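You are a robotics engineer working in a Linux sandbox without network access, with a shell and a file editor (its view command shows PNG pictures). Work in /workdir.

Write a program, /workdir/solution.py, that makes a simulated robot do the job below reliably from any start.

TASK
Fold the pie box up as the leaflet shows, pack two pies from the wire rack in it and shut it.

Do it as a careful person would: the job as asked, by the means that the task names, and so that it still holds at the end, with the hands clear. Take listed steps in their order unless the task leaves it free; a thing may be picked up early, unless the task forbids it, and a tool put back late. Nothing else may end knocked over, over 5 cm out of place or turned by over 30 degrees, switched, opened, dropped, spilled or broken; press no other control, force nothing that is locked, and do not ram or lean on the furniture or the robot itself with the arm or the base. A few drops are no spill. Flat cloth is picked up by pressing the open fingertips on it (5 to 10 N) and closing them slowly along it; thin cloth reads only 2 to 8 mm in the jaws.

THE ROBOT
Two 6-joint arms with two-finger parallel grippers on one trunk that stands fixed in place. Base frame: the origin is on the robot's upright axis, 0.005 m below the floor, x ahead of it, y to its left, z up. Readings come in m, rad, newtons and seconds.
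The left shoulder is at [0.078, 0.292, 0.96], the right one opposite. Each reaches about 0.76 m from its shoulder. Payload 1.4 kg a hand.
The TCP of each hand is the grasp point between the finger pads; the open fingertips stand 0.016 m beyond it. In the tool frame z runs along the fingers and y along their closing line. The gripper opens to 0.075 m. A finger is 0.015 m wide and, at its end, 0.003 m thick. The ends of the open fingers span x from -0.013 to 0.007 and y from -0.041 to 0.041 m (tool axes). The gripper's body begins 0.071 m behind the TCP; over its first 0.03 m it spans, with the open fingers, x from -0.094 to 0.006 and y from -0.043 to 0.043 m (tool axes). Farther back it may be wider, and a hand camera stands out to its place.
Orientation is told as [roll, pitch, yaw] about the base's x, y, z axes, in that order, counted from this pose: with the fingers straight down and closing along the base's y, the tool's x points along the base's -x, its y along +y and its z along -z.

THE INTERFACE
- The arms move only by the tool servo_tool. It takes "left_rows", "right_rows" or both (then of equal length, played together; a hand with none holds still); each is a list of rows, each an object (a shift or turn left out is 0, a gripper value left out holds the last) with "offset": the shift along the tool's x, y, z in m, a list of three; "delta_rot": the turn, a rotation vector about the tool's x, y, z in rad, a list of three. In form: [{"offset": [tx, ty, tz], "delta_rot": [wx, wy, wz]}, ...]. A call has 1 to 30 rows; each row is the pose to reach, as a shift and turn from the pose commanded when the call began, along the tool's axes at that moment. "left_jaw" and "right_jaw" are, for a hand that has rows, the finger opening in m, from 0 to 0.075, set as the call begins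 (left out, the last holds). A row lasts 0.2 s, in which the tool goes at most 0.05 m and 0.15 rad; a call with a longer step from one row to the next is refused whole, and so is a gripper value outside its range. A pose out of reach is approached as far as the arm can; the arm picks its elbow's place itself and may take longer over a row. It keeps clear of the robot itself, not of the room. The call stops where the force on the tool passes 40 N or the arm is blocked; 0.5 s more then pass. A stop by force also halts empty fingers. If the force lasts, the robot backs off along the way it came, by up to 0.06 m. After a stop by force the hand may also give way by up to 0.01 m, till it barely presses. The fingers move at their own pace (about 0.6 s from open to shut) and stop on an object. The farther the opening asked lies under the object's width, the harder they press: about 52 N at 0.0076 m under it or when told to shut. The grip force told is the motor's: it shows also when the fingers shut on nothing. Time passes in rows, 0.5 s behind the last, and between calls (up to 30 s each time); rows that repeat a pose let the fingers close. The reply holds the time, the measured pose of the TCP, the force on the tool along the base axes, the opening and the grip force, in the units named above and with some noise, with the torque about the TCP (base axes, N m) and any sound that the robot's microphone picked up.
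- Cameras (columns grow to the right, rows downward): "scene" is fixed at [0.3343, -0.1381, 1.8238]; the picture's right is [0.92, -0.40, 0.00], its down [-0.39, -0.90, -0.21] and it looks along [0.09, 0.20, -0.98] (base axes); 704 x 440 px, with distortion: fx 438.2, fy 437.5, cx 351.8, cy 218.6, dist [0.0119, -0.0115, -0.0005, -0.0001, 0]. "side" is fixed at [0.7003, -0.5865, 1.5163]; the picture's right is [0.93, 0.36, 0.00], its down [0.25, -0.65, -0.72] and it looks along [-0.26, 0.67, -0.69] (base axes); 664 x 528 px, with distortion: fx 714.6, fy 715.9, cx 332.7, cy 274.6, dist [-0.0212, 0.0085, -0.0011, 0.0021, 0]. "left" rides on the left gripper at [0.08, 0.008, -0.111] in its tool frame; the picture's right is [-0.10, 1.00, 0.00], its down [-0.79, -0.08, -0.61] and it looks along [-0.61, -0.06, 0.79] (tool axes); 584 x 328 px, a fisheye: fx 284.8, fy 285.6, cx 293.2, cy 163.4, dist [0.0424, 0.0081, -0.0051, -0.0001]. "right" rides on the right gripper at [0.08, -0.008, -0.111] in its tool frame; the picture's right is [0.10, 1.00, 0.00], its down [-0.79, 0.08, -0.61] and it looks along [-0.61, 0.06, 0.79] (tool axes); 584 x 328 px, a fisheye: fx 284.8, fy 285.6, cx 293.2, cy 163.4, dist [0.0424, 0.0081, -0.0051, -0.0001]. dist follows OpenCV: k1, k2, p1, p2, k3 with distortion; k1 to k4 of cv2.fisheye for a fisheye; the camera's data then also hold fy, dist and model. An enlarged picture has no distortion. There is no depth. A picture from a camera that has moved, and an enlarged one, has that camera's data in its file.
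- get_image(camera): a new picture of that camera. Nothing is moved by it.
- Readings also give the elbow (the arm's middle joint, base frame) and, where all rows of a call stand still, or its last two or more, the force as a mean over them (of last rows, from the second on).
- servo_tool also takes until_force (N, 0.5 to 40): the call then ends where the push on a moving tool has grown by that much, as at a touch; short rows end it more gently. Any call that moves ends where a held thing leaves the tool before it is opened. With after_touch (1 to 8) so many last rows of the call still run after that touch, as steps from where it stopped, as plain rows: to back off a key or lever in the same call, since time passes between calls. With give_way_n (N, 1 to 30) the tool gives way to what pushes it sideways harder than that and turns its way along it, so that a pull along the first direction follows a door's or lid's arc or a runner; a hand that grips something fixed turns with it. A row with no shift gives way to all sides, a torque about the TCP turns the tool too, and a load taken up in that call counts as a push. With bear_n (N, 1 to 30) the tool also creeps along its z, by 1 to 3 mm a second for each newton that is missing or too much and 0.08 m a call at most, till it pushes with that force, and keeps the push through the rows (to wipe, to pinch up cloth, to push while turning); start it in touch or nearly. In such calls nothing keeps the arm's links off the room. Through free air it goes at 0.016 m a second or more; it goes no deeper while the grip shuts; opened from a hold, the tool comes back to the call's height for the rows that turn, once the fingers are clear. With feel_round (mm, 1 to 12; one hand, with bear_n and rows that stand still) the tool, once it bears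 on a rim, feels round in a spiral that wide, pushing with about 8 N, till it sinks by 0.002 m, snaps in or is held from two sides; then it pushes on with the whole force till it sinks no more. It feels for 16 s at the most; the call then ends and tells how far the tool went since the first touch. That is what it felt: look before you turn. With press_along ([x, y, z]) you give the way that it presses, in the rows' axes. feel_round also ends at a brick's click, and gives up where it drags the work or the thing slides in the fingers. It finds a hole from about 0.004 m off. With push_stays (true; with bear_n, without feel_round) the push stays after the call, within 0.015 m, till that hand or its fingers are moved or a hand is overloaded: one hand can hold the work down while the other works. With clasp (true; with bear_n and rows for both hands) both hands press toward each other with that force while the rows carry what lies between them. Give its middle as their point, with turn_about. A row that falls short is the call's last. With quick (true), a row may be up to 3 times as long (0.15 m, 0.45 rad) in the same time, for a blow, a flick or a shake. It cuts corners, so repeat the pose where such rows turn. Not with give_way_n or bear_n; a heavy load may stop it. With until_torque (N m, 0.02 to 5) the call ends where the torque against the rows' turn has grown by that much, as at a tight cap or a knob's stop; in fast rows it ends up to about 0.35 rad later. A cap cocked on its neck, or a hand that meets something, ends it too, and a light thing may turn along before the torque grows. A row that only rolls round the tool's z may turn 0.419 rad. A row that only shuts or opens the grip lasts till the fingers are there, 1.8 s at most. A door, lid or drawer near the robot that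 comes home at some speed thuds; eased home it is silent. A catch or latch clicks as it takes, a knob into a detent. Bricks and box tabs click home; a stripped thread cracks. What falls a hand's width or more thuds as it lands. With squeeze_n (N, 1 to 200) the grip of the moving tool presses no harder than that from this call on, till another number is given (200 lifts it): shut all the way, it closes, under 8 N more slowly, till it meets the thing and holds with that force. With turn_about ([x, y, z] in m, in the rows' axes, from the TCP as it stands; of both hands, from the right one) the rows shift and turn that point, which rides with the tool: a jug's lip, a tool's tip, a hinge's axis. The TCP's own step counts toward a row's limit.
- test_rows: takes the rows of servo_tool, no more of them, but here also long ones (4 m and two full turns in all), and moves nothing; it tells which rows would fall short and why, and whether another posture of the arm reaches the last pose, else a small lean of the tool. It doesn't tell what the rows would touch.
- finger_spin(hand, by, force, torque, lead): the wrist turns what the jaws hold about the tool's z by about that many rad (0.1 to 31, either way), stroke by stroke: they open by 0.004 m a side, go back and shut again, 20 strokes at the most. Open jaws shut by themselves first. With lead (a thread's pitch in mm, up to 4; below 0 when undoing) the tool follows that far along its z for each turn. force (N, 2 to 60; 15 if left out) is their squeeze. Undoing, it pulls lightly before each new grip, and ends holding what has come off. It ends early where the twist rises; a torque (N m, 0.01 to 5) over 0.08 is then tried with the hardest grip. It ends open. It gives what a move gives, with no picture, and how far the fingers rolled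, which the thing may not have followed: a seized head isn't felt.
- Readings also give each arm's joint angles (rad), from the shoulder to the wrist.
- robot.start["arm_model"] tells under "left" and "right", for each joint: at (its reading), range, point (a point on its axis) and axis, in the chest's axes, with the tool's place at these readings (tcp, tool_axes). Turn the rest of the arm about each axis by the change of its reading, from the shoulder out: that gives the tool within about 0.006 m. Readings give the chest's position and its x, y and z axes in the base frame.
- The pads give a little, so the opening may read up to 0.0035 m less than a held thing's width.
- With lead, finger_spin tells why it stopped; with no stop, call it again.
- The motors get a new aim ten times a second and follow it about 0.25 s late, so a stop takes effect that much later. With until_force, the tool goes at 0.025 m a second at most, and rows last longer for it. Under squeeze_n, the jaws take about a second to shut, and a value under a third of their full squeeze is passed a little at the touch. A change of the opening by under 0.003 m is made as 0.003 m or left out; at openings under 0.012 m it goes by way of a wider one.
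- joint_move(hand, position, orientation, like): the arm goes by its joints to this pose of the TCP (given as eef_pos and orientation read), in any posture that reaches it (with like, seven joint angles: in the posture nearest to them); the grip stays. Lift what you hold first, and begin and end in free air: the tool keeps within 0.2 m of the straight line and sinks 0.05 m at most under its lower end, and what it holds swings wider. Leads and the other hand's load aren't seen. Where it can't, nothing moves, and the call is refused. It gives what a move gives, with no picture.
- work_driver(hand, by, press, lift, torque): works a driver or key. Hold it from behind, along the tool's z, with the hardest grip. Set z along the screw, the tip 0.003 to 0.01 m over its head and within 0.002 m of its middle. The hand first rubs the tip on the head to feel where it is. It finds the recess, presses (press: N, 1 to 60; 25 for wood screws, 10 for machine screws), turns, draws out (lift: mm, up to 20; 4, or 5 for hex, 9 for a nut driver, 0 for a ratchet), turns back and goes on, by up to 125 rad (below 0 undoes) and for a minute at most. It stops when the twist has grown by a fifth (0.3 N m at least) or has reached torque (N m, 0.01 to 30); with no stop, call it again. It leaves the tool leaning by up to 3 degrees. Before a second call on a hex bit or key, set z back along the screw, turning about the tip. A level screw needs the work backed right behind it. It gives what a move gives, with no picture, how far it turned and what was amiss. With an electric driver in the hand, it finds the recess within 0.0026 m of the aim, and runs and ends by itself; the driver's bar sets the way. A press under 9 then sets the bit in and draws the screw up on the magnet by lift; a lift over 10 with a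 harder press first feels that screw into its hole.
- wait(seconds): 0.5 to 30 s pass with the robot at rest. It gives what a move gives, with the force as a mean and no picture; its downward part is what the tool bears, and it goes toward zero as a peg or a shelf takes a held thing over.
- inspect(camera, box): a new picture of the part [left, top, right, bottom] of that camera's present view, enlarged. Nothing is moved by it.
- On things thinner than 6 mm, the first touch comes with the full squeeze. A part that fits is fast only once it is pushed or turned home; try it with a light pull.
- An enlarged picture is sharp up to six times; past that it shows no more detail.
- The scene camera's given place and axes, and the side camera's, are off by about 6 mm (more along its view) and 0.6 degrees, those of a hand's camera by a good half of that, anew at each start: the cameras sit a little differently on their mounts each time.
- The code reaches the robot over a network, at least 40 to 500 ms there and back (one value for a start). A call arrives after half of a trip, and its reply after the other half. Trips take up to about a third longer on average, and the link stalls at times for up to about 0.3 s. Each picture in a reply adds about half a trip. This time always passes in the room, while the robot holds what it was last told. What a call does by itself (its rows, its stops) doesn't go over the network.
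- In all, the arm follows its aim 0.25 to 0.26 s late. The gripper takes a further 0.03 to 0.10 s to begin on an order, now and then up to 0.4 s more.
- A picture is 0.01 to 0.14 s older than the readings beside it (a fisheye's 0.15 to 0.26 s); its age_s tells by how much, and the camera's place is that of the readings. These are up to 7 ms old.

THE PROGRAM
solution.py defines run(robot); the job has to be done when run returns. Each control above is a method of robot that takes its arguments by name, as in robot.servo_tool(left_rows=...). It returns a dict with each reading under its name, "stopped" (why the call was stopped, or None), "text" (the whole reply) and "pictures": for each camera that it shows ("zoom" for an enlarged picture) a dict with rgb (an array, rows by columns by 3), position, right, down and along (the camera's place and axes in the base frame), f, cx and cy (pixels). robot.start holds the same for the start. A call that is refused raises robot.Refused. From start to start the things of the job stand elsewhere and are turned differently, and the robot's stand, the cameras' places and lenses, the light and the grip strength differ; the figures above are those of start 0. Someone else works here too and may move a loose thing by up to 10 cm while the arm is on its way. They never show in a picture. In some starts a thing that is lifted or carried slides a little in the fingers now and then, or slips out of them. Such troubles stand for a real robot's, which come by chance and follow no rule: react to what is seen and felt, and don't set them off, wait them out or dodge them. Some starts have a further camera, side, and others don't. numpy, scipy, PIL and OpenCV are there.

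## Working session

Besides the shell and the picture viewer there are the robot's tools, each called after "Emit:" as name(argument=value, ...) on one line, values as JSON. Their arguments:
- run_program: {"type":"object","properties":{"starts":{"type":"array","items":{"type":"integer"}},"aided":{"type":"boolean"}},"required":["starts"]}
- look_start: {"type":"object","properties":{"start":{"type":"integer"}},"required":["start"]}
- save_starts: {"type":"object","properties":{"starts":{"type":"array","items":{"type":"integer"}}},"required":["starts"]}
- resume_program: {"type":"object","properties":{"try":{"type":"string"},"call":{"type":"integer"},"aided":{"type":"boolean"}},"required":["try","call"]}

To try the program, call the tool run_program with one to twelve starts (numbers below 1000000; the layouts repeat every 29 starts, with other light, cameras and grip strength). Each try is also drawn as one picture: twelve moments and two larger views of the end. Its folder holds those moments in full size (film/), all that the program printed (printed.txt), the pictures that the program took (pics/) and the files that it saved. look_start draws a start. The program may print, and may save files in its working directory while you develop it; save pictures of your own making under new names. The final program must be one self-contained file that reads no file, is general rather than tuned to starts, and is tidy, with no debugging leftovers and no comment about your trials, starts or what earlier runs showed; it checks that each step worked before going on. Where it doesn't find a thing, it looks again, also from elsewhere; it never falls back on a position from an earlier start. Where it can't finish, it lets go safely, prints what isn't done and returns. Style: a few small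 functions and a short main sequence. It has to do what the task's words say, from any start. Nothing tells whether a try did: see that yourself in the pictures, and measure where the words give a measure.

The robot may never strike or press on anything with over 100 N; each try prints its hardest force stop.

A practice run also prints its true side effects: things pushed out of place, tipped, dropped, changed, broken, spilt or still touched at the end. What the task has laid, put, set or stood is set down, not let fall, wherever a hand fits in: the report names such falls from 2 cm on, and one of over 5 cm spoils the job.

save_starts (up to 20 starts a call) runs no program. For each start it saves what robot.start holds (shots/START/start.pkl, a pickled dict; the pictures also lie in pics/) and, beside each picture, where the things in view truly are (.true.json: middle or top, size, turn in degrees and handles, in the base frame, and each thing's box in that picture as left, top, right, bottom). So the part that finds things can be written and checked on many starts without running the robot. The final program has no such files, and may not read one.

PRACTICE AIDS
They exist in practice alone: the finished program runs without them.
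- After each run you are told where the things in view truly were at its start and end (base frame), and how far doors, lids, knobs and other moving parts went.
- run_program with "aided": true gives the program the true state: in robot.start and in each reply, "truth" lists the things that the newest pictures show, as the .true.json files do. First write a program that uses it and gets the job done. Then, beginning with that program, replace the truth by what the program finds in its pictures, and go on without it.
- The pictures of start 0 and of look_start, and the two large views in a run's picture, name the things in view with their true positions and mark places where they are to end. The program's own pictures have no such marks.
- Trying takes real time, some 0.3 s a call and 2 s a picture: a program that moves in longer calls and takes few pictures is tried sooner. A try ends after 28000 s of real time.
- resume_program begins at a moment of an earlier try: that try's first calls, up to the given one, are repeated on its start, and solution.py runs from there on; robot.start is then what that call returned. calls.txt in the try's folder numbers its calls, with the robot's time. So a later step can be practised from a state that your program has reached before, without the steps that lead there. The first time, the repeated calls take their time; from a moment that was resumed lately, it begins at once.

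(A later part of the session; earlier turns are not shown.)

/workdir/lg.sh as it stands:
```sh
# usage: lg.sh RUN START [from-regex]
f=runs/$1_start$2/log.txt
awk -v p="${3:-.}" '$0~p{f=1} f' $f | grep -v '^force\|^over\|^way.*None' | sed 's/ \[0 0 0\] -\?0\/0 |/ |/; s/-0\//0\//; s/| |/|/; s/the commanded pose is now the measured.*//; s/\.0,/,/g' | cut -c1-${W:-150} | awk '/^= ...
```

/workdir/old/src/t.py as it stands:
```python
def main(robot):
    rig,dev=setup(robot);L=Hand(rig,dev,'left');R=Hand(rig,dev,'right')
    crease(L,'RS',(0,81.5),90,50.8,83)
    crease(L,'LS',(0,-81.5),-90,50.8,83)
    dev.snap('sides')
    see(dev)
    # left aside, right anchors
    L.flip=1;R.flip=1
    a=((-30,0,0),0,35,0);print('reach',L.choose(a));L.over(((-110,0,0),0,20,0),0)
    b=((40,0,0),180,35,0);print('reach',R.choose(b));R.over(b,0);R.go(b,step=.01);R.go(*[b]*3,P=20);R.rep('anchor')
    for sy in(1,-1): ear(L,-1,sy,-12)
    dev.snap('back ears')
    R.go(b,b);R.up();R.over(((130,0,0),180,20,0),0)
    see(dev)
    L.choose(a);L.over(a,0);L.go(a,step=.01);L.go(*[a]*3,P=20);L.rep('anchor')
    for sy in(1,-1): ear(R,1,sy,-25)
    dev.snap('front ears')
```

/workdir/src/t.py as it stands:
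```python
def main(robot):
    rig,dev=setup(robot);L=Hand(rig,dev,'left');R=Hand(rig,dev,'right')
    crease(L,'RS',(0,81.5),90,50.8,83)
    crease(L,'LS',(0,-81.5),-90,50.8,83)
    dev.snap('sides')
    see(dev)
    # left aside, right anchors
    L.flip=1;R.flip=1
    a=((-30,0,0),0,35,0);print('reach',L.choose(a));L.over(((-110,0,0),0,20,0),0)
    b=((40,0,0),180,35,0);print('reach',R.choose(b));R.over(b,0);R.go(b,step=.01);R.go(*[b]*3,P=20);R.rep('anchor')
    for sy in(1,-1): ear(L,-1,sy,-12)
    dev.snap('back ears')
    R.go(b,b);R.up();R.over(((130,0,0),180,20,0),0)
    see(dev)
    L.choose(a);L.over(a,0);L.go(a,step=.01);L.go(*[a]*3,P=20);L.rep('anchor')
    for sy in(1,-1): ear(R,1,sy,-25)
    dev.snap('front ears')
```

```bash
cd /workdir && cat dev.py t.py build.py
```

```text
import pickle,time,re,traceback,base64,zlib
np.set_printoptions(precision=1,suppress=True,linewidth=200)
_LOG=[];_print=print
def print(*a):
    _LOG.append(' '.join(map(str,a)));open('log.txt','w').write('\n'.join(_LOG)+'\n')
SH={'left side':'LS','right side':'RS','left front ear':'LF','right front ear':'RF','left back ear':'LB','right back ear':'RB','front wall':'FW','wall top':'WT','inner wall':'IW','back wall':'BW','lid':'LID','flap':'FL','left wing':'LW','right wing':'RW'}
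TN={'flap':' lid flap','left wing':' left lid wing','right wing':' right lid wing','base':''}
CEN={'base':(0,0),'back wall':(-94.7,0),'front wall':(94.8,0),'lid':(-184.2,0),'left side':(0,-107.2),'right side':(0,107.2)}
class D: ang={};told={};B=None;G=None;ims=[];rig=None;pies=[];tilt=0;calls=0;shots=[];ck={};plan='';T={};troubles=0;rack=None;snaps=[]
def upd(r):
    T={t['name']:t for t in r.get('truth',[])};nm=lambda k:'pie box'+TN.get(k,' '+k)
    D.pies=[t for t in r.get('truth',[]) if t['name']=='pie'] or D.pies;D.rack=T.get('wire rack',D.rack)
    D.ang.update({k:T[nm(k)]['now'] for k in SH if nm(k) in T})
    D.T={**D.T,**T} if 'time' not in r else T;T=D.T
    if 'pie box' in T:
        b=T['pie box'];D.tilt=b['tilt'];m=Box(pose(),D.ang);n=[k for k in CEN if nm(k) in T]
        a=np.array([complex(*place(m.panel(k),[*CEN[k],0])[:2]) for k in n]);c=np.array([complex(*T[nm(k)]['centre'][:2]) for k in n])*1000
        y0=heading(D.B[:3,0]) if D.B is not None else 0;q=np.exp(1j*np.radians((b['yaw']-y0)%180-90+y0))
        q=np.sum((c-c.mean())*np.conj(a-a.mean()))+q*2000*(D.B is not None);q/=abs(q)+1e-9;o=c.mean()-q*a.mean()
        D.B=pose(rz(np.degrees(np.angle(q))),[o.real,o.imag,(b['centre'][2]+sum(b['foot_top_z']))/3*1000])
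class Proxy:
    def __init__(s,robot,start): s.r=robot;s.start=start;s.Refused=robot.Refused
    def __getattr__(s,n):
        def f(**k):
            r=getattr(s.r,n)(**k);D.calls+=1;upd(r)
            ex=[l for l in r['text'].split('\n') if re.search('click|sound|heard|thud|stopped|reach',l)]
            if ex: print('NOTE c%d'%D.calls,[e[:170] for e in ex])
            return r
        return f
def note(*a): pass
SNAP=[0,0,{}];f0=lambda v:' '.join('%d'%round(x) for x in v)
def rep(label='',*hs,plain=False,**k):
    o=label;rig=D.rig
    if o.startswith('plan'): D.plan=re.sub(r'np\.\w+|[\'()]','',o);return
    if o=='look':
        b=k['box'];o+=' %.2f'%k['seen']
        if D.G is not None:
            d=inv(D.G@D.B)@b.frame;o+=' err(%s)'%' '.join([f0([*d[:2,3],heading(d[:3,0])])]+['%s%.0f>%.0f'%(SH[n],v,b.angles[n]) for n,v in D.ang.items() if abs(v-b.angles[n])>4])
        else: o+=' '+' '.join('%s%.0f'%(SH[n],b.angles[n]) for n in SH if abs(b.angles[n]-rig.seen.angles[n])>3)
    if o.startswith('check'): o=D.plan+' '+o
    if not plain:
        o+=' c%d'%D.calls
        if D.G is not None:
            d=inv(rig.box.frame)@D.G@D.B;ch={k:v for k,v in D.ang.items() if abs(v-D.told.get(k,0))>1.9};D.told.update(ch)
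            o+=' [%s] %.0f/%.0f |'%(f0(d[:3,3]),heading(d[:3,0]),D.tilt)+' '.join('%s%.0f'%(SH[k],v) for k,v in ch.items())
        for h in hs: a=rig.arms[h];R=rig.box.frame[:3,:3].T;o+=' |e[%s] w%.0f P[%s]'%(f0(R@(place(a.now(),[0,0,16])-place(a.true(a.goal),[0,0,16]))),a.jaw,f0(R@np.linalg.lstsq(a.strain(a.joints,np.eye(3)[:,None],[0,0,14]).T,a.load+a.goal-a.joints,rcond=None)[0]))
    print(o)
    if k.get('trouble'):
        snap(label[:30]);D.troubles+=1
        if D.troubles>5: raise RuntimeError('enough')
    if k.get('snap') and SNAP[0]:
        SNAP[1]+=1
        if SNAP[1]%SNAP[0]==0: snap(label,**SNAP[2])
def snap(label='',cam='side',p=(-20,0,40),half=150):
    rig=D.rig;im=rig.view(cam,None if cam in HANDS else place(rig.box.frame,p)+grid([-half,half],[0],[0]).tolist()+0 if 0 else place(rig.box.frame,p)+half*np.r_[np.eye(3),-np.eye(3)]).picture['rgb']
    im=cv2.resize(im[...,::-1],None,fx=400/im.shape[1],fy=400/im.shape[1],interpolation=cv2.INTER_AREA);im=cv2.copyMakeBorder(im,0,400,0,0,0)[:316].copy()
    cv2.putText(im,label+' c%d'%D.calls,(3,13),0,0.4,(0,255,255),1);D.ims.append(im)
    L=D.ims+[0*im]*(-len(D.ims)%4 if len(D.ims)>4 else 0);cv2.imwrite('snaps.jpg',np.vstack([np.hstack(L[i:i+4]) for i in range(0,len(L),4)]))
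def pack(v): return {**v.picture,'rgb':cv2.imencode('.jpg',v.picture['rgb'],[1,97,7,0x111111])[1]},v.camera
def checkpoint(rig):
    st={k:v for k,v in rig.robot.start.items() if k not in('pictures','truth')}
    st['pictures']={c:{**p,'rgb':p['rgb'].shape} for c,p in rig.robot.start['pictures'].items()}
    D.ck[round(rig.reply['time'],1)]=pickle.dumps(dict(start=st,arms={h:vars(a) for h,a in rig.arms.items()},box=vars(rig.box),D={k:getattr(D,k) for k in('ang','B','G','calls')},
        rig={k:v for k,v in vars(rig).items() if k not in('robot','arms','box','reply')}))
_views,_look=box_views,look_at_box
def box_views(rig):
    V=_views(rig)
    if D.G is not None:
        T=D.G@D.B;T[2,3]=rig.box.frame[2,3]
        D.shots.append(dict(views=[pack(v) for v in V],balls=[a.balls(a.joints,a.jaw) for a in rig.arms.values()],guess=vars(rig.box).copy(),true=(T,dict(D.ang)),tilt=D.tilt,call=D.calls))
    return V
def look_at_box(rig):
    _look(rig);rig.wait(.5);print('ck c%d t%d'%(D.calls,rig.reply['time']));checkpoint(rig)
def setup(robot):
    t=robot.start.get('time',0)
    if t==0:
        upd(robot.start);rig=D.rig=Rig(Proxy(robot,robot.start));survey(rig)
        if D.B is not None: D.G=rig.box.frame@inv(D.B)
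        look_at_box(rig);return rig
    CK=pickle.loads(zlib.decompress(base64.b64decode(STATES)));q=np.array(robot.start['left_joint angles'])[JOINTS]
    c=min((pickle.loads(c) for tt,c in CK if abs(tt-t)<3),key=lambda c:norm(c['arms']['left']['joints']-q))
    for p in c['start']['pictures'].values(): p['rgb']=np.zeros(p['rgb'],np.uint8)
    rig=D.rig=Rig(Proxy(robot,c['start']));vars(rig).update(c['rig']);vars(rig.box).update(c['box'])
    for h,a in rig.arms.items(): vars(a).update(c['arms'][h])
    for k,v in c['D'].items(): setattr(D,k,v)
    rig.read(robot.start);rep('resume');return rig
def run(robot):
    try: main(robot)
    except Exception as e: print('EXC',repr(e),[(f.name,f.lineno) for f in traceback.extract_tb(e.__traceback__)])
    pickle.dump(D.ck,open('ck.pkl','wb'));pickle.dump(D.shots,open('shots.pkl','wb'))
    with suppress(Exception): print('END',[(f0(place(inv(D.B),np.array(p['centre'])*1000)),p['tilt']) for p in D.pies],' '.join('%s%.0f'%(SH[k],v) for k,v in D.ang.items()));D.rig.approach();snap('end',half=130)
def main(robot):
    if int(robot.start['left_eef_pos'][0]*1e4)%2 and robot.start['time']==0: robot.start['pictures'].pop('side',None);print('no side')
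    job(setup(robot))
# usage: build.py [run_startN:call ...]  -> embeds those checkpoints
import sys,glob,pickle,zlib,base64
src=''.join(open(f).read() for f in sorted(glob.glob('s/[a-y]_*.py'))+['dev.py','t.py'])
CK=[]
for a in sys.argv[1:]:
    r,s,c=a.split(':');K=pickle.load(open(f'runs/{r}_start{s}/ck.pkl','rb'));m=[(t,k) for t,k in K.items() if pickle.loads(k)['D']['calls']==int(c)];assert m,a;CK+=m
    print(a,m[0][0],[l[:60] for l in open(f'runs/{r}_start{s}/calls.txt') if l.split()[0].strip(':.')==c])
src+=f"\nSTATES={base64.b64encode(zlib.compress(pickle.dumps(CK)))!r}\n"
open('solution.py','w').write(src);compile(src,'s','exec')
```

```bash
cd /workdir && for s in 12 31 34 42 53 55; do sh lg.sh 065 $s | sed 's/EXC.*//'; done; cat s/f_see.py
```

```text
no side; spot 0.60; calibrated 0.96 [-0.8  0.8  0. ]; rack 0.54; rack 0.58; pie 0.91; pie 0.90; look 0.68 err(0 0 0) c154 |; ck c155 t272; 
no side; spot 0.76; calibrated 0.96 [-0.4 -1.2  0. ]; rack 0.57; rack 0.63; pie 0.96; pie 0.94; look 0.75 err(0 0 0) c154 |; ck c155 t300; 
no side; spot 0.76; calibrated 0.96 [ 0.  -0.8  0. ]; rack 0.63; rack 0.49; pie 0.88; pie 0.84; look 0.73 err(0 0 0) c158 |; ck c159 t295; 
spot 0.66; calibrated 0.96 [ 0.8 -0.8  0. ]; rack 0.14; rack 0.19; rack 0.11; rack 0.15; rack 0.55; rack 0.76; pie 0.93; pie 0.95; look 0.76 err(0 0 0) c175 |; ck c176 t334; 
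no side; spot 0.75; calibrated 0.95 [ 0.7 -0.7  0. ]; rack 0.75; rack 0.62; pie 0.77; pie 0.60; pie 0.39; pie 0.69; pie 0.57; pie 0.41; 
no side; spot 0.69; calibrated 0.97 [0. 0. 0.]; rack 0.79; rack 0.84; pie 0.99; pie 0.99; look 0.70 err(0 0 0) c156 |; ck c157 t281; 
# ---------------------------------------------------------------- seeing

Marks = namedtuple("Marks", "index spots normals")      # edge points, where they show, and the way across the edge there
# What tells a thing from its surroundings: mixes of the logarithms of red, green and blue, and of thin grey lines.
PALE = [(0, 0, 1, 0), (-1, 0, 1, 0)]
BRIGHT = PALE[:1]
WOODEN = [(0, 0.5, 0, 0), (0, 1, -1, 0)]
BAKED = [(0.5, 0, -0.25, 0)]
WIRY, STEEL = [(0, 0, 0, 1.5)], [(-1, 0, 1, 0)]
PIE, RACK = (50, 94), (189, 122)


def adjust(misfit, spread):
    """The values, of about this spread, that make the misfits least; gross misfits count little."""
    def costs(values):
        errors = misfit(values * spread)
        return np.r_[errors / (1 + errors ** 2) ** 0.35, values]
    return least_squares(costs, np.zeros(len(spread)), ftol=1e-4, max_nfev=30).x * spread


class View:
    """A picture and where it was taken from; the balls that fill the robot are blotted out."""

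    def __init__(self, picture, camera, centres, radii):
        self.picture, self.camera = picture, camera
        shade = np.log(cv2.GaussianBlur(picture["rgb"].astype(np.float32), (0, 0), 0.7) + 8)
        brush = np.ones([int(picture["f"] / 220) * 2 + 1] * 2)
        self.shade = np.dstack([shade, cv2.dilate(cv2.morphologyEx(shade[..., 2] - shade[..., 0], cv2.MORPH_TOPHAT, brush), brush)])
        for centre, radius in zip(place(inv(camera), centres), radii):
            if centre[2] > 0.3 * norm(centre) and norm(centre) > 1.5 * radius:
                cv2.circle(self.shade, np.int32(pixels(picture, centre)), int(picture["f"] * radius / norm(centre)), (np.nan,) * 4, -1)

    def eye(self):
        return self.camera[:3, 3]

    def spots(self, points):
        return pixels(self.picture, place(inv(self.camera), points))

    def across(self, edges):
        """Where edge points show, and the step of a millimetre out of their faces, in pixels."""
        spots = self.spots(edges[..., 0, :])
        along = unit(self.spots(edges[..., 0, :] + edges[..., 1, :]) - spots)
        scale = self.picture["f"] / norm(edges[..., 0, :] - self.eye(), axis=-1, keepdims=True)
        return spots, along[..., ::-1] * [-1, 1] * scale

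    def contrast(self, edges, tints, reach):
        """For each of a batch of outlines, the share of it where both tints are stronger inside than outside."""
        spots, out = self.across(edges)
        step = (sample(self.shade, spots - reach * out) - sample(self.shade, spots + reach * out)) @ np.transpose(tints)
        return np.nan_to_num(np.clip(step.min(-1) / 0.2, 0, 1), nan=0.15).mean(-1)

    def support(self, edges):
        """For each edge point, how much the picture speaks for or against an edge of pale card there."""
        spots, out = self.across(edges)
        step = (sample(self.shade, spots - 2.2 * unit(out)) - sample(self.shade, spots + 2.2 * unit(out))) @ np.transpose(PALE)
        return np.nan_to_num(np.clip((step / [0.3, 0.18]).max(-1), 0, 1) - 0.2)

    def marks(self, box, reach):
        """The sharpest drop in blue within so many pixels of each edge point that shows."""
        edges = box.edges()
        index = np.flatnonzero(box.shown(self.eye()))
        spots, out = self.across(edges[index])
        normals, ways = unit(out), np.arange(-reach - 1.5, reach + 1.6, 0.25)
        blue = sample(self.shade, spots[:, None] + normals[:, None] * ways[:, None])[..., 2]
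        drop = np.nan_to_num(np.exp(blue[:, :-8]) - np.exp(blue[:, 8:])) / np.exp(blue.max(1, keepdims=True))
        peak = drop.argmax(1)
        good = (drop.max(1) > 0.07) & (peak > 0) & (peak < drop.shape[1] - 1)
        return Marks(index[good], (spots + normals * ways[peak + 4, None])[good], normals[good])

    def misfit(self, marks, edges, camera):
        """By how many pixels the edge points would miss their marks from there."""
        return ((pixels(self.picture, place(inv(camera), edges[marks.index, 0])) - marks.spots) * marks.normals).sum(-1)

    def align(self, box, swing):
        """Correct the camera's place, which may be turned by so many degrees, by how it shows the flat blank."""
        edges = box.edges()
        turns = pose(turn(np.radians(grid(*[np.linspace(-swing, swing, count) for count in (27, 27, 5)]))))
        self.camera = self.camera @ turns[self.contrast(moved(self.camera @ inv(self.camera @ turns) @ box.frame, box.outline()[::3]), PALE, 6).argmax()]
        for reach in (12, 7, 4, 2):
            marks = self.marks(box, reach)
            self.camera = self.camera @ nudge(adjust(lambda twist: self.misfit(marks, edges, self.camera @ nudge(twist)) * 3 / reach,
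                                                     np.repeat([10, 0.03], 3)))


def search(views, edges, tints, batches, reach, rise=0):
    """The frame, among batches of them and then round the best, in which an outline shows best, and how well."""
    def scores(frames):
        return np.mean([view.contrast(moved(frames, edges), tints, reach) for view in views], 0)
    frames = np.array([batch[scores(batch).argmax()] for batch in batches])
    for step in (reach / 2, reach / 4, reach / 6):
        frame, reach = frames[scores(frames).argmax()], max(2 * step, 1.5)
        steps = grid(*[range(-3, 4)] * 3, range(-rise, rise + 1)) * step
        frames = pose(turn(steps[:, :1] * [0, 0, 1 / norm(edges[:, 0], axis=1).max()]) @ frame[:3, :3], frame[:3, 3] + steps[:, 1:])
    return frames[scores(frames).argmax()], scores(frames).max()


def oblong(length, width):
    return np.multiply([(-1, -1), (1, -1), (1, 1), (-1, 1)], (length / 2, width / 2))


def straight(length):
    """An edge along y, with its thing on the high side of x."""
    return np.array([((0, y, 0), (0, -1, 0)) for y in np.linspace(-length / 2, length / 2, 50)])


def find_brink(views, box):
    """The table's edge between the robot and the box."""
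    return search(views, straight(1300), WOODEN, (pose(rz(angle), box[:3, 3]) @ pose(at=grid(range(-450, -60, 8), [0], [0]))
                                                  for angle in range(-70, 71)), 30)


def find_leaflet(views, box, brink):
    """The lower edge of the leaflet that stands behind the box."""
    places = place(pose(brink[:3, :3], box[:3, 3]), grid(range(150, 420, 6), range(-300, 301, 15), [0]))
    return search(views, rim(np.add(oblong(120, 410), (60, 0)), 10)[np.r_[:12, 53:106]], PALE, (pose(rz(angle) @ brink[:3, :3], places) for angle in range(-30, 31, 2)), 9)


def patch(frame, shift, step=5):
    return place(frame, grid(*[np.arange(-shift, shift + 1, step)] * 2, [0]))


def nearby(frame, shift, step, angles):
    return (pose(rz(angle) @ frame[:3, :3], patch(frame, shift, step)) for angle in angles)


def find_rack(view, frame, shift):
    """The rack's patch of wires, then its bright frame."""
    frame, _ = search([view], rim(oblong(*RACK) * 1.05, 14), WIRY, nearby(frame, shift, 9, range(-90, 90, 7)), 9)
    wires = np.concatenate([rim(oblong(*RACK), 9), rim(oblong(*RACK) * [0.965, 0.945], 9) * [[1], [-1]]])
    return search([view], wires, STEEL, nearby(frame, 36, 3, np.arange(-15, 16, 2.5)), 1.8)


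def find_pie(view, places):
    return search([view], rim(oblong(*PIE), 10), BAKED, (pose(rz(angle), places) for angle in range(0, 180, 8)), 7)


def viewpoint(target, rot, distance, slant=19):
    """A hand whose camera has the target in sight, at that slant from the fingers' direction."""
    return Aim(pose(rot @ DOWN, target) @ pose(at=[distance * sin(slant) - 80, 0, 111 - distance * cos(slant)]), np.zeros(3), 0)


def tour(rig, hand, count=16):
    """Pictures of the blank from many postures of an arm, with its joint angles and gear play at each."""
    arm = rig.arms[hand]

    def aims(spin, tilt, roll, x, distance):
        target = place(rig.box.frame, [x, 0, 0])
        return [viewpoint(target, rz(heading(target - arm.foot)) @ ry(-tilt) @ rx(roll) @ rz(spin), distance)]
    ways = [plan.way for plan in rig.plans(hand, aims, range(-100, 101, 25), (-15, 0, 15, 30, 45), range(-40, 41, 20),
                                           (-140, -60, 20), (250, 310)) if plan.cost < 0.2]
    shots = []
    for way in sorted(map(tuple, np.random.default_rng(0).permutation(ways)[:count])):
        rig.approach(**{hand: aims(*way)[0]})
        rig.wait(0.5)
        shots.append((rig.view(hand), arm.joints, arm.slack))
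    return tuple(map(np.array, zip(*shots)))


def calibrate(rig, tours):
    """Find the arms' errors and the blank's place from what the hand cameras saw; gives the share of the edges that fit."""
    box, arms = rig.box, rig.arms.values()
    edges = box.edges()

    def cameras(values):
        frame = box.frame @ pose(rz(values[-1]), values[-4:-1])
        for arm, error, (_, joints, slack) in zip(arms, ERROR_MEAN + values[:-4].reshape(2, -1), tours):
            yield from box.frame @ inv(frame) @ arm.camera(joints, slack, error)

    def misfit(values):
        return np.concatenate([view.misfit(mark, edges, camera) for view, mark, camera in zip(views, marks, cameras(values))])
    views = [view for seen, *_ in tours for view in seen]
    for view in views:
        view.align(box, 9)
    for noise in (8, 2):
        marks = [view.marks(box, 3) for view in views]
        values = adjust(lambda values: misfit(values) / noise, np.r_[ERROR_SPREAD, ERROR_SPREAD, 12, 12, 15, 0.6])
        for view, camera in zip(views, cameras(values)):
            view.camera = camera
    for arm, error in zip(arms, values[:-4].reshape(2, -1)):
        arm.error = ERROR_MEAN + error
    rig.box = Box(box.frame @ pose(rz(values[-1]), values[-4:-1]))
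    return np.mean(np.abs(misfit(values)) < 1.5)


def around(frame, length, width, middle=0):
    return place(frame, grid([middle - length / 2, middle + length / 2], [-width / 2, width / 2], [0, 40]))


def lookout(rig, hand, target):
    """Joint angles at which a hand looks at the target from its own side, where it hides little from the scene camera."""
    arm, side = rig.arms[hand], 1 if hand == "left" else -1

    def aims(roll, spin, distance):
        return [viewpoint(target + [0, 130 * side, 0], rz(spin) @ rx(-side * roll), distance, 28)]
    plans = rig.plans(hand, aims, (35, 25, 10, -10), (0, 20, -20, 45, -45), (400, 340),
                      dislike=lambda roll, spin, distance: (abs(spin) - roll - distance / 10) / 100)
    return arm.solve(plans[0].aims[0].tool) if plans else arm.rest


def glances(rig, frames, shifts):
    """Views of the table round some places from each camera in turn, and then of a wider part of it."""
    for shift, camera in product(shifts, [*rig.mounts, *HANDS[::-1]]):
        points = np.concatenate([around(frame, 2 * shift + 140, 2 * shift + 140) for frame in frames])
        rig.travel({hand: lookout(rig, hand, points.mean(0)) if hand == camera else arm.rest for hand, arm in rig.arms.items()})
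        rig.wait(0.5)
        yield rig.view(camera, points), shift


def spot_box(rig, views=(), rise=0):
    """Search the whole table for the box: in these views together, then from each camera alone."""
    middle, outline = pose(at=[480, 50, rig.box.frame[2, 3]]), Box(pose(), rig.box.angles).outline()[::4]
    for views in chain([views] * bool(views), ([view] for view, _ in glances(rig, [middle], [400]))):
        frame, seen = search(views, outline, PALE, nearby(middle, 348, 12, range(0, 360, 4)), 9, rise)
        rep("spot %.2f" % seen, plain=True)
        if seen > 0.33:
            return Box(frame, rig.box.angles)
    raise Trouble("the box is not in sight")


def look_at_rack(rig):
    for view, shift in glances(rig, [rig.rack], (162, 450)):
        frame, seen = find_rack(view, rig.rack, shift)
        rep("rack %.2f" % seen, plain=True)
        if seen > 0.42:
            rig.rack = frame
            return
    raise Trouble("the rack is not in sight")


def look_at_pies(rig):
    look_at_rack(rig)
    found = []
    for view, shift in glances(rig, rig.pies, (130, 330)):
        places = np.concatenate([patch(pie, shift) for pie in rig.pies])
        on_rack = (np.abs(place(inv(rig.rack), places)[:, :2]) * 2 < RACK).all(1)
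        places[:, 2] = rig.box.frame[2, 3] + np.where(on_rack, 20, 8)
        while len(found) < 2:
            pie, seen = find_pie(view, places[norm(places - found[0][:3, 3], axis=1) > 45] if found else places)
            rep("pie %.2f" % seen, plain=True)
            if seen < 0.78:
                break
            found.append(pie)
        else:
            rig.pies = found
            return
    raise Trouble("a pie is not in sight")


def survey(rig):
    """Find the things on the table, and measure the errors of arms and cameras against the flat blank."""
    for _ in range(3):
        rig.approach()
        views = [rig.view(camera) for camera in rig.mounts]
        rig.box = spot_box(rig, views, rise=5)
        frame = rig.box.frame
        rig.brink, _ = find_brink(views, frame)
        rig.leaflet, _ = find_leaflet(views, frame, rig.brink)
        fit = calibrate(rig, [tour(rig, hand) for hand in HANDS])
        rig.approach()
        views = [rig.view(camera, around(frame, 540, 340, -58)) for camera in rig.mounts]
        rep("calibrated %.2f %s" % (fit, (find_box(views, Box(frame))[0] - frame)[:3, 3]), plain=True)
        if fit > 0.8 and norm((find_box(views, Box(frame))[0] - frame)[:3, 3]) < 10:
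            break
    else:
        raise Trouble("the hand cameras do not agree on the blank")
    for camera, view in zip(rig.mounts, views):
        view.align(rig.box, 2)
        rig.mounts[camera] = view.camera @ inv(camera_pose(view.picture))
    rig.seen, rig.rack = rig.box, rig.brink @ pose(at=[250, -280, rig.box.frame[2, 3] - frame[2, 3] + 10])
    look_at_rack(rig)
    rig.rack_home, rig.pies = rig.rack, [rig.rack]
    look_at_pies(rig)


def box_views(rig):
    rig.travel({hand: lookout(rig, hand, place(rig.box.frame, [-35, 0, 20])) for hand in HANDS}, left=0, right=0)
    rig.wait(0.5)
    return [rig.view(camera, surroundings(rig.box, 40)) for camera in ("scene", *HANDS)]


def surroundings(box, margin):
    return np.concatenate([box.edges()[::10, 0] + step for step in grid([-margin, margin], [-margin, margin], [0])])


def find_box(views, box, shift=120):
    """The place near its last one where a box of this shape shows best, and how well."""
    frames = nearby(box.frame, shift, 5, range(-shift // 4, shift // 4 + 1, 3))
    return search(views, box.outline(views[0].eye())[::3], BRIGHT, frames, 5)


def find_angle(views, box, name):
    """The angle of a crease that the pictures support best, by edges of its own; in doubt, the expected one."""
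    angles = np.arange(box.angles[name] % 1.5 - 36, 150, 1.5)
    boxes = box.folded({name: angles})
    edges = boxes.edges()
    moving = norm((edges[0] - edges[-1])[:, 0], axis=-1) > 8
    votes = -(2 + moving.sum() / 40) * np.log1p(np.abs(angles - box.angles[name]) / 8)
    for view in views:
        others = KDTree(view.spots(edges[0, box.shown(view.eye()) & ~moving, 0]))
        own = others.query(view.spots(edges[:, moving, 0]))[0] > 4
        votes += (view.support(edges[:, moving]) * boxes.shown(view.eye(), moving) * own).sum(1)
    return angles[votes.argmax()]


def refine(views, box, loose, reach):
    """Fit the box's place, its loose creases and the hand cameras' bearings to the edges within so many pixels."""
    def changed(values):
        return (Box(box.frame @ pose(rz(values[2]), [*values[:2], 0]), box.angles).folded(
            {name: box.angles[name] + change for name, change in zip(loose, values[12:])}),
            [view.camera @ pose(turn(twist)) for view, twist in zip(views, values[3:12].reshape(3, 3))])

    def misfit(values):
        trial, cameras = changed(values)
        edges = trial.edges()
        return np.concatenate([view.misfit(mark, edges, camera) for view, mark, camera in zip(views, marks, cameras)]) * 2 / reach
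    marks = [view.marks(box, reach) for view in views]
    box, cameras = changed(adjust(misfit, np.r_[2, 2, 1, [0.0003] * 3, [0.002] * 6, [1.5] * len(loose)]))
    for view, camera in zip(views, cameras):
        view.camera = camera
    return box


def find_folds(views, guesses, loose):
    """The box as the pictures show it, and how well the first of them supports that."""
    (frame, _), box = max(((find_box(views[:1], guess), guess) for guess in guesses), key=lambda found: found[0][1])
    box = Box(frame, box.angles)
    for name in loose:
        box = box.folded({name: find_angle(views, box, name)})
    for reach in (4, 2.5):
        box = refine(views, box, loose, reach)
    return box, views[0].support(box.edges()[None, box.shown(views[0].eye())]).mean()


def look_at_box(rig):
    """Find the box again after a step, whether that worked or not."""
    for _ in range(4):
        before = rig.box.frame
        box, seen = find_folds(box_views(rig), [rig.box, Box(before, rig.seen.angles)], rig.loose)
        rep("look", box=box, seen=seen)
        rig.box = box if seen > 0.3 else spot_box(rig)
        if seen > 0.3 and norm((box.frame - before)[:3, 3]) < 30:
            rig.seen = box
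            return
    raise Trouble("the box can't be made out")


def come_to_box(rig, **aims):
    """Bring the hands to these aims and make sure that the box still lies where it was seen."""
    rig.approach(**aims)
    views = [rig.view(camera, surroundings(rig.box, 90)) for camera in ("scene", list(aims)[-1])]
    (frame, seen), (_, here) = find_box(views, rig.box), find_box(views, rig.box, 0)
    rep("check %.2f %.2f %.0f" % (here, seen, norm((frame - rig.box.frame)[:3, 3])), plain=True)
    if seen > here + 0.12:
        raise Trouble("the box has been moved")
```

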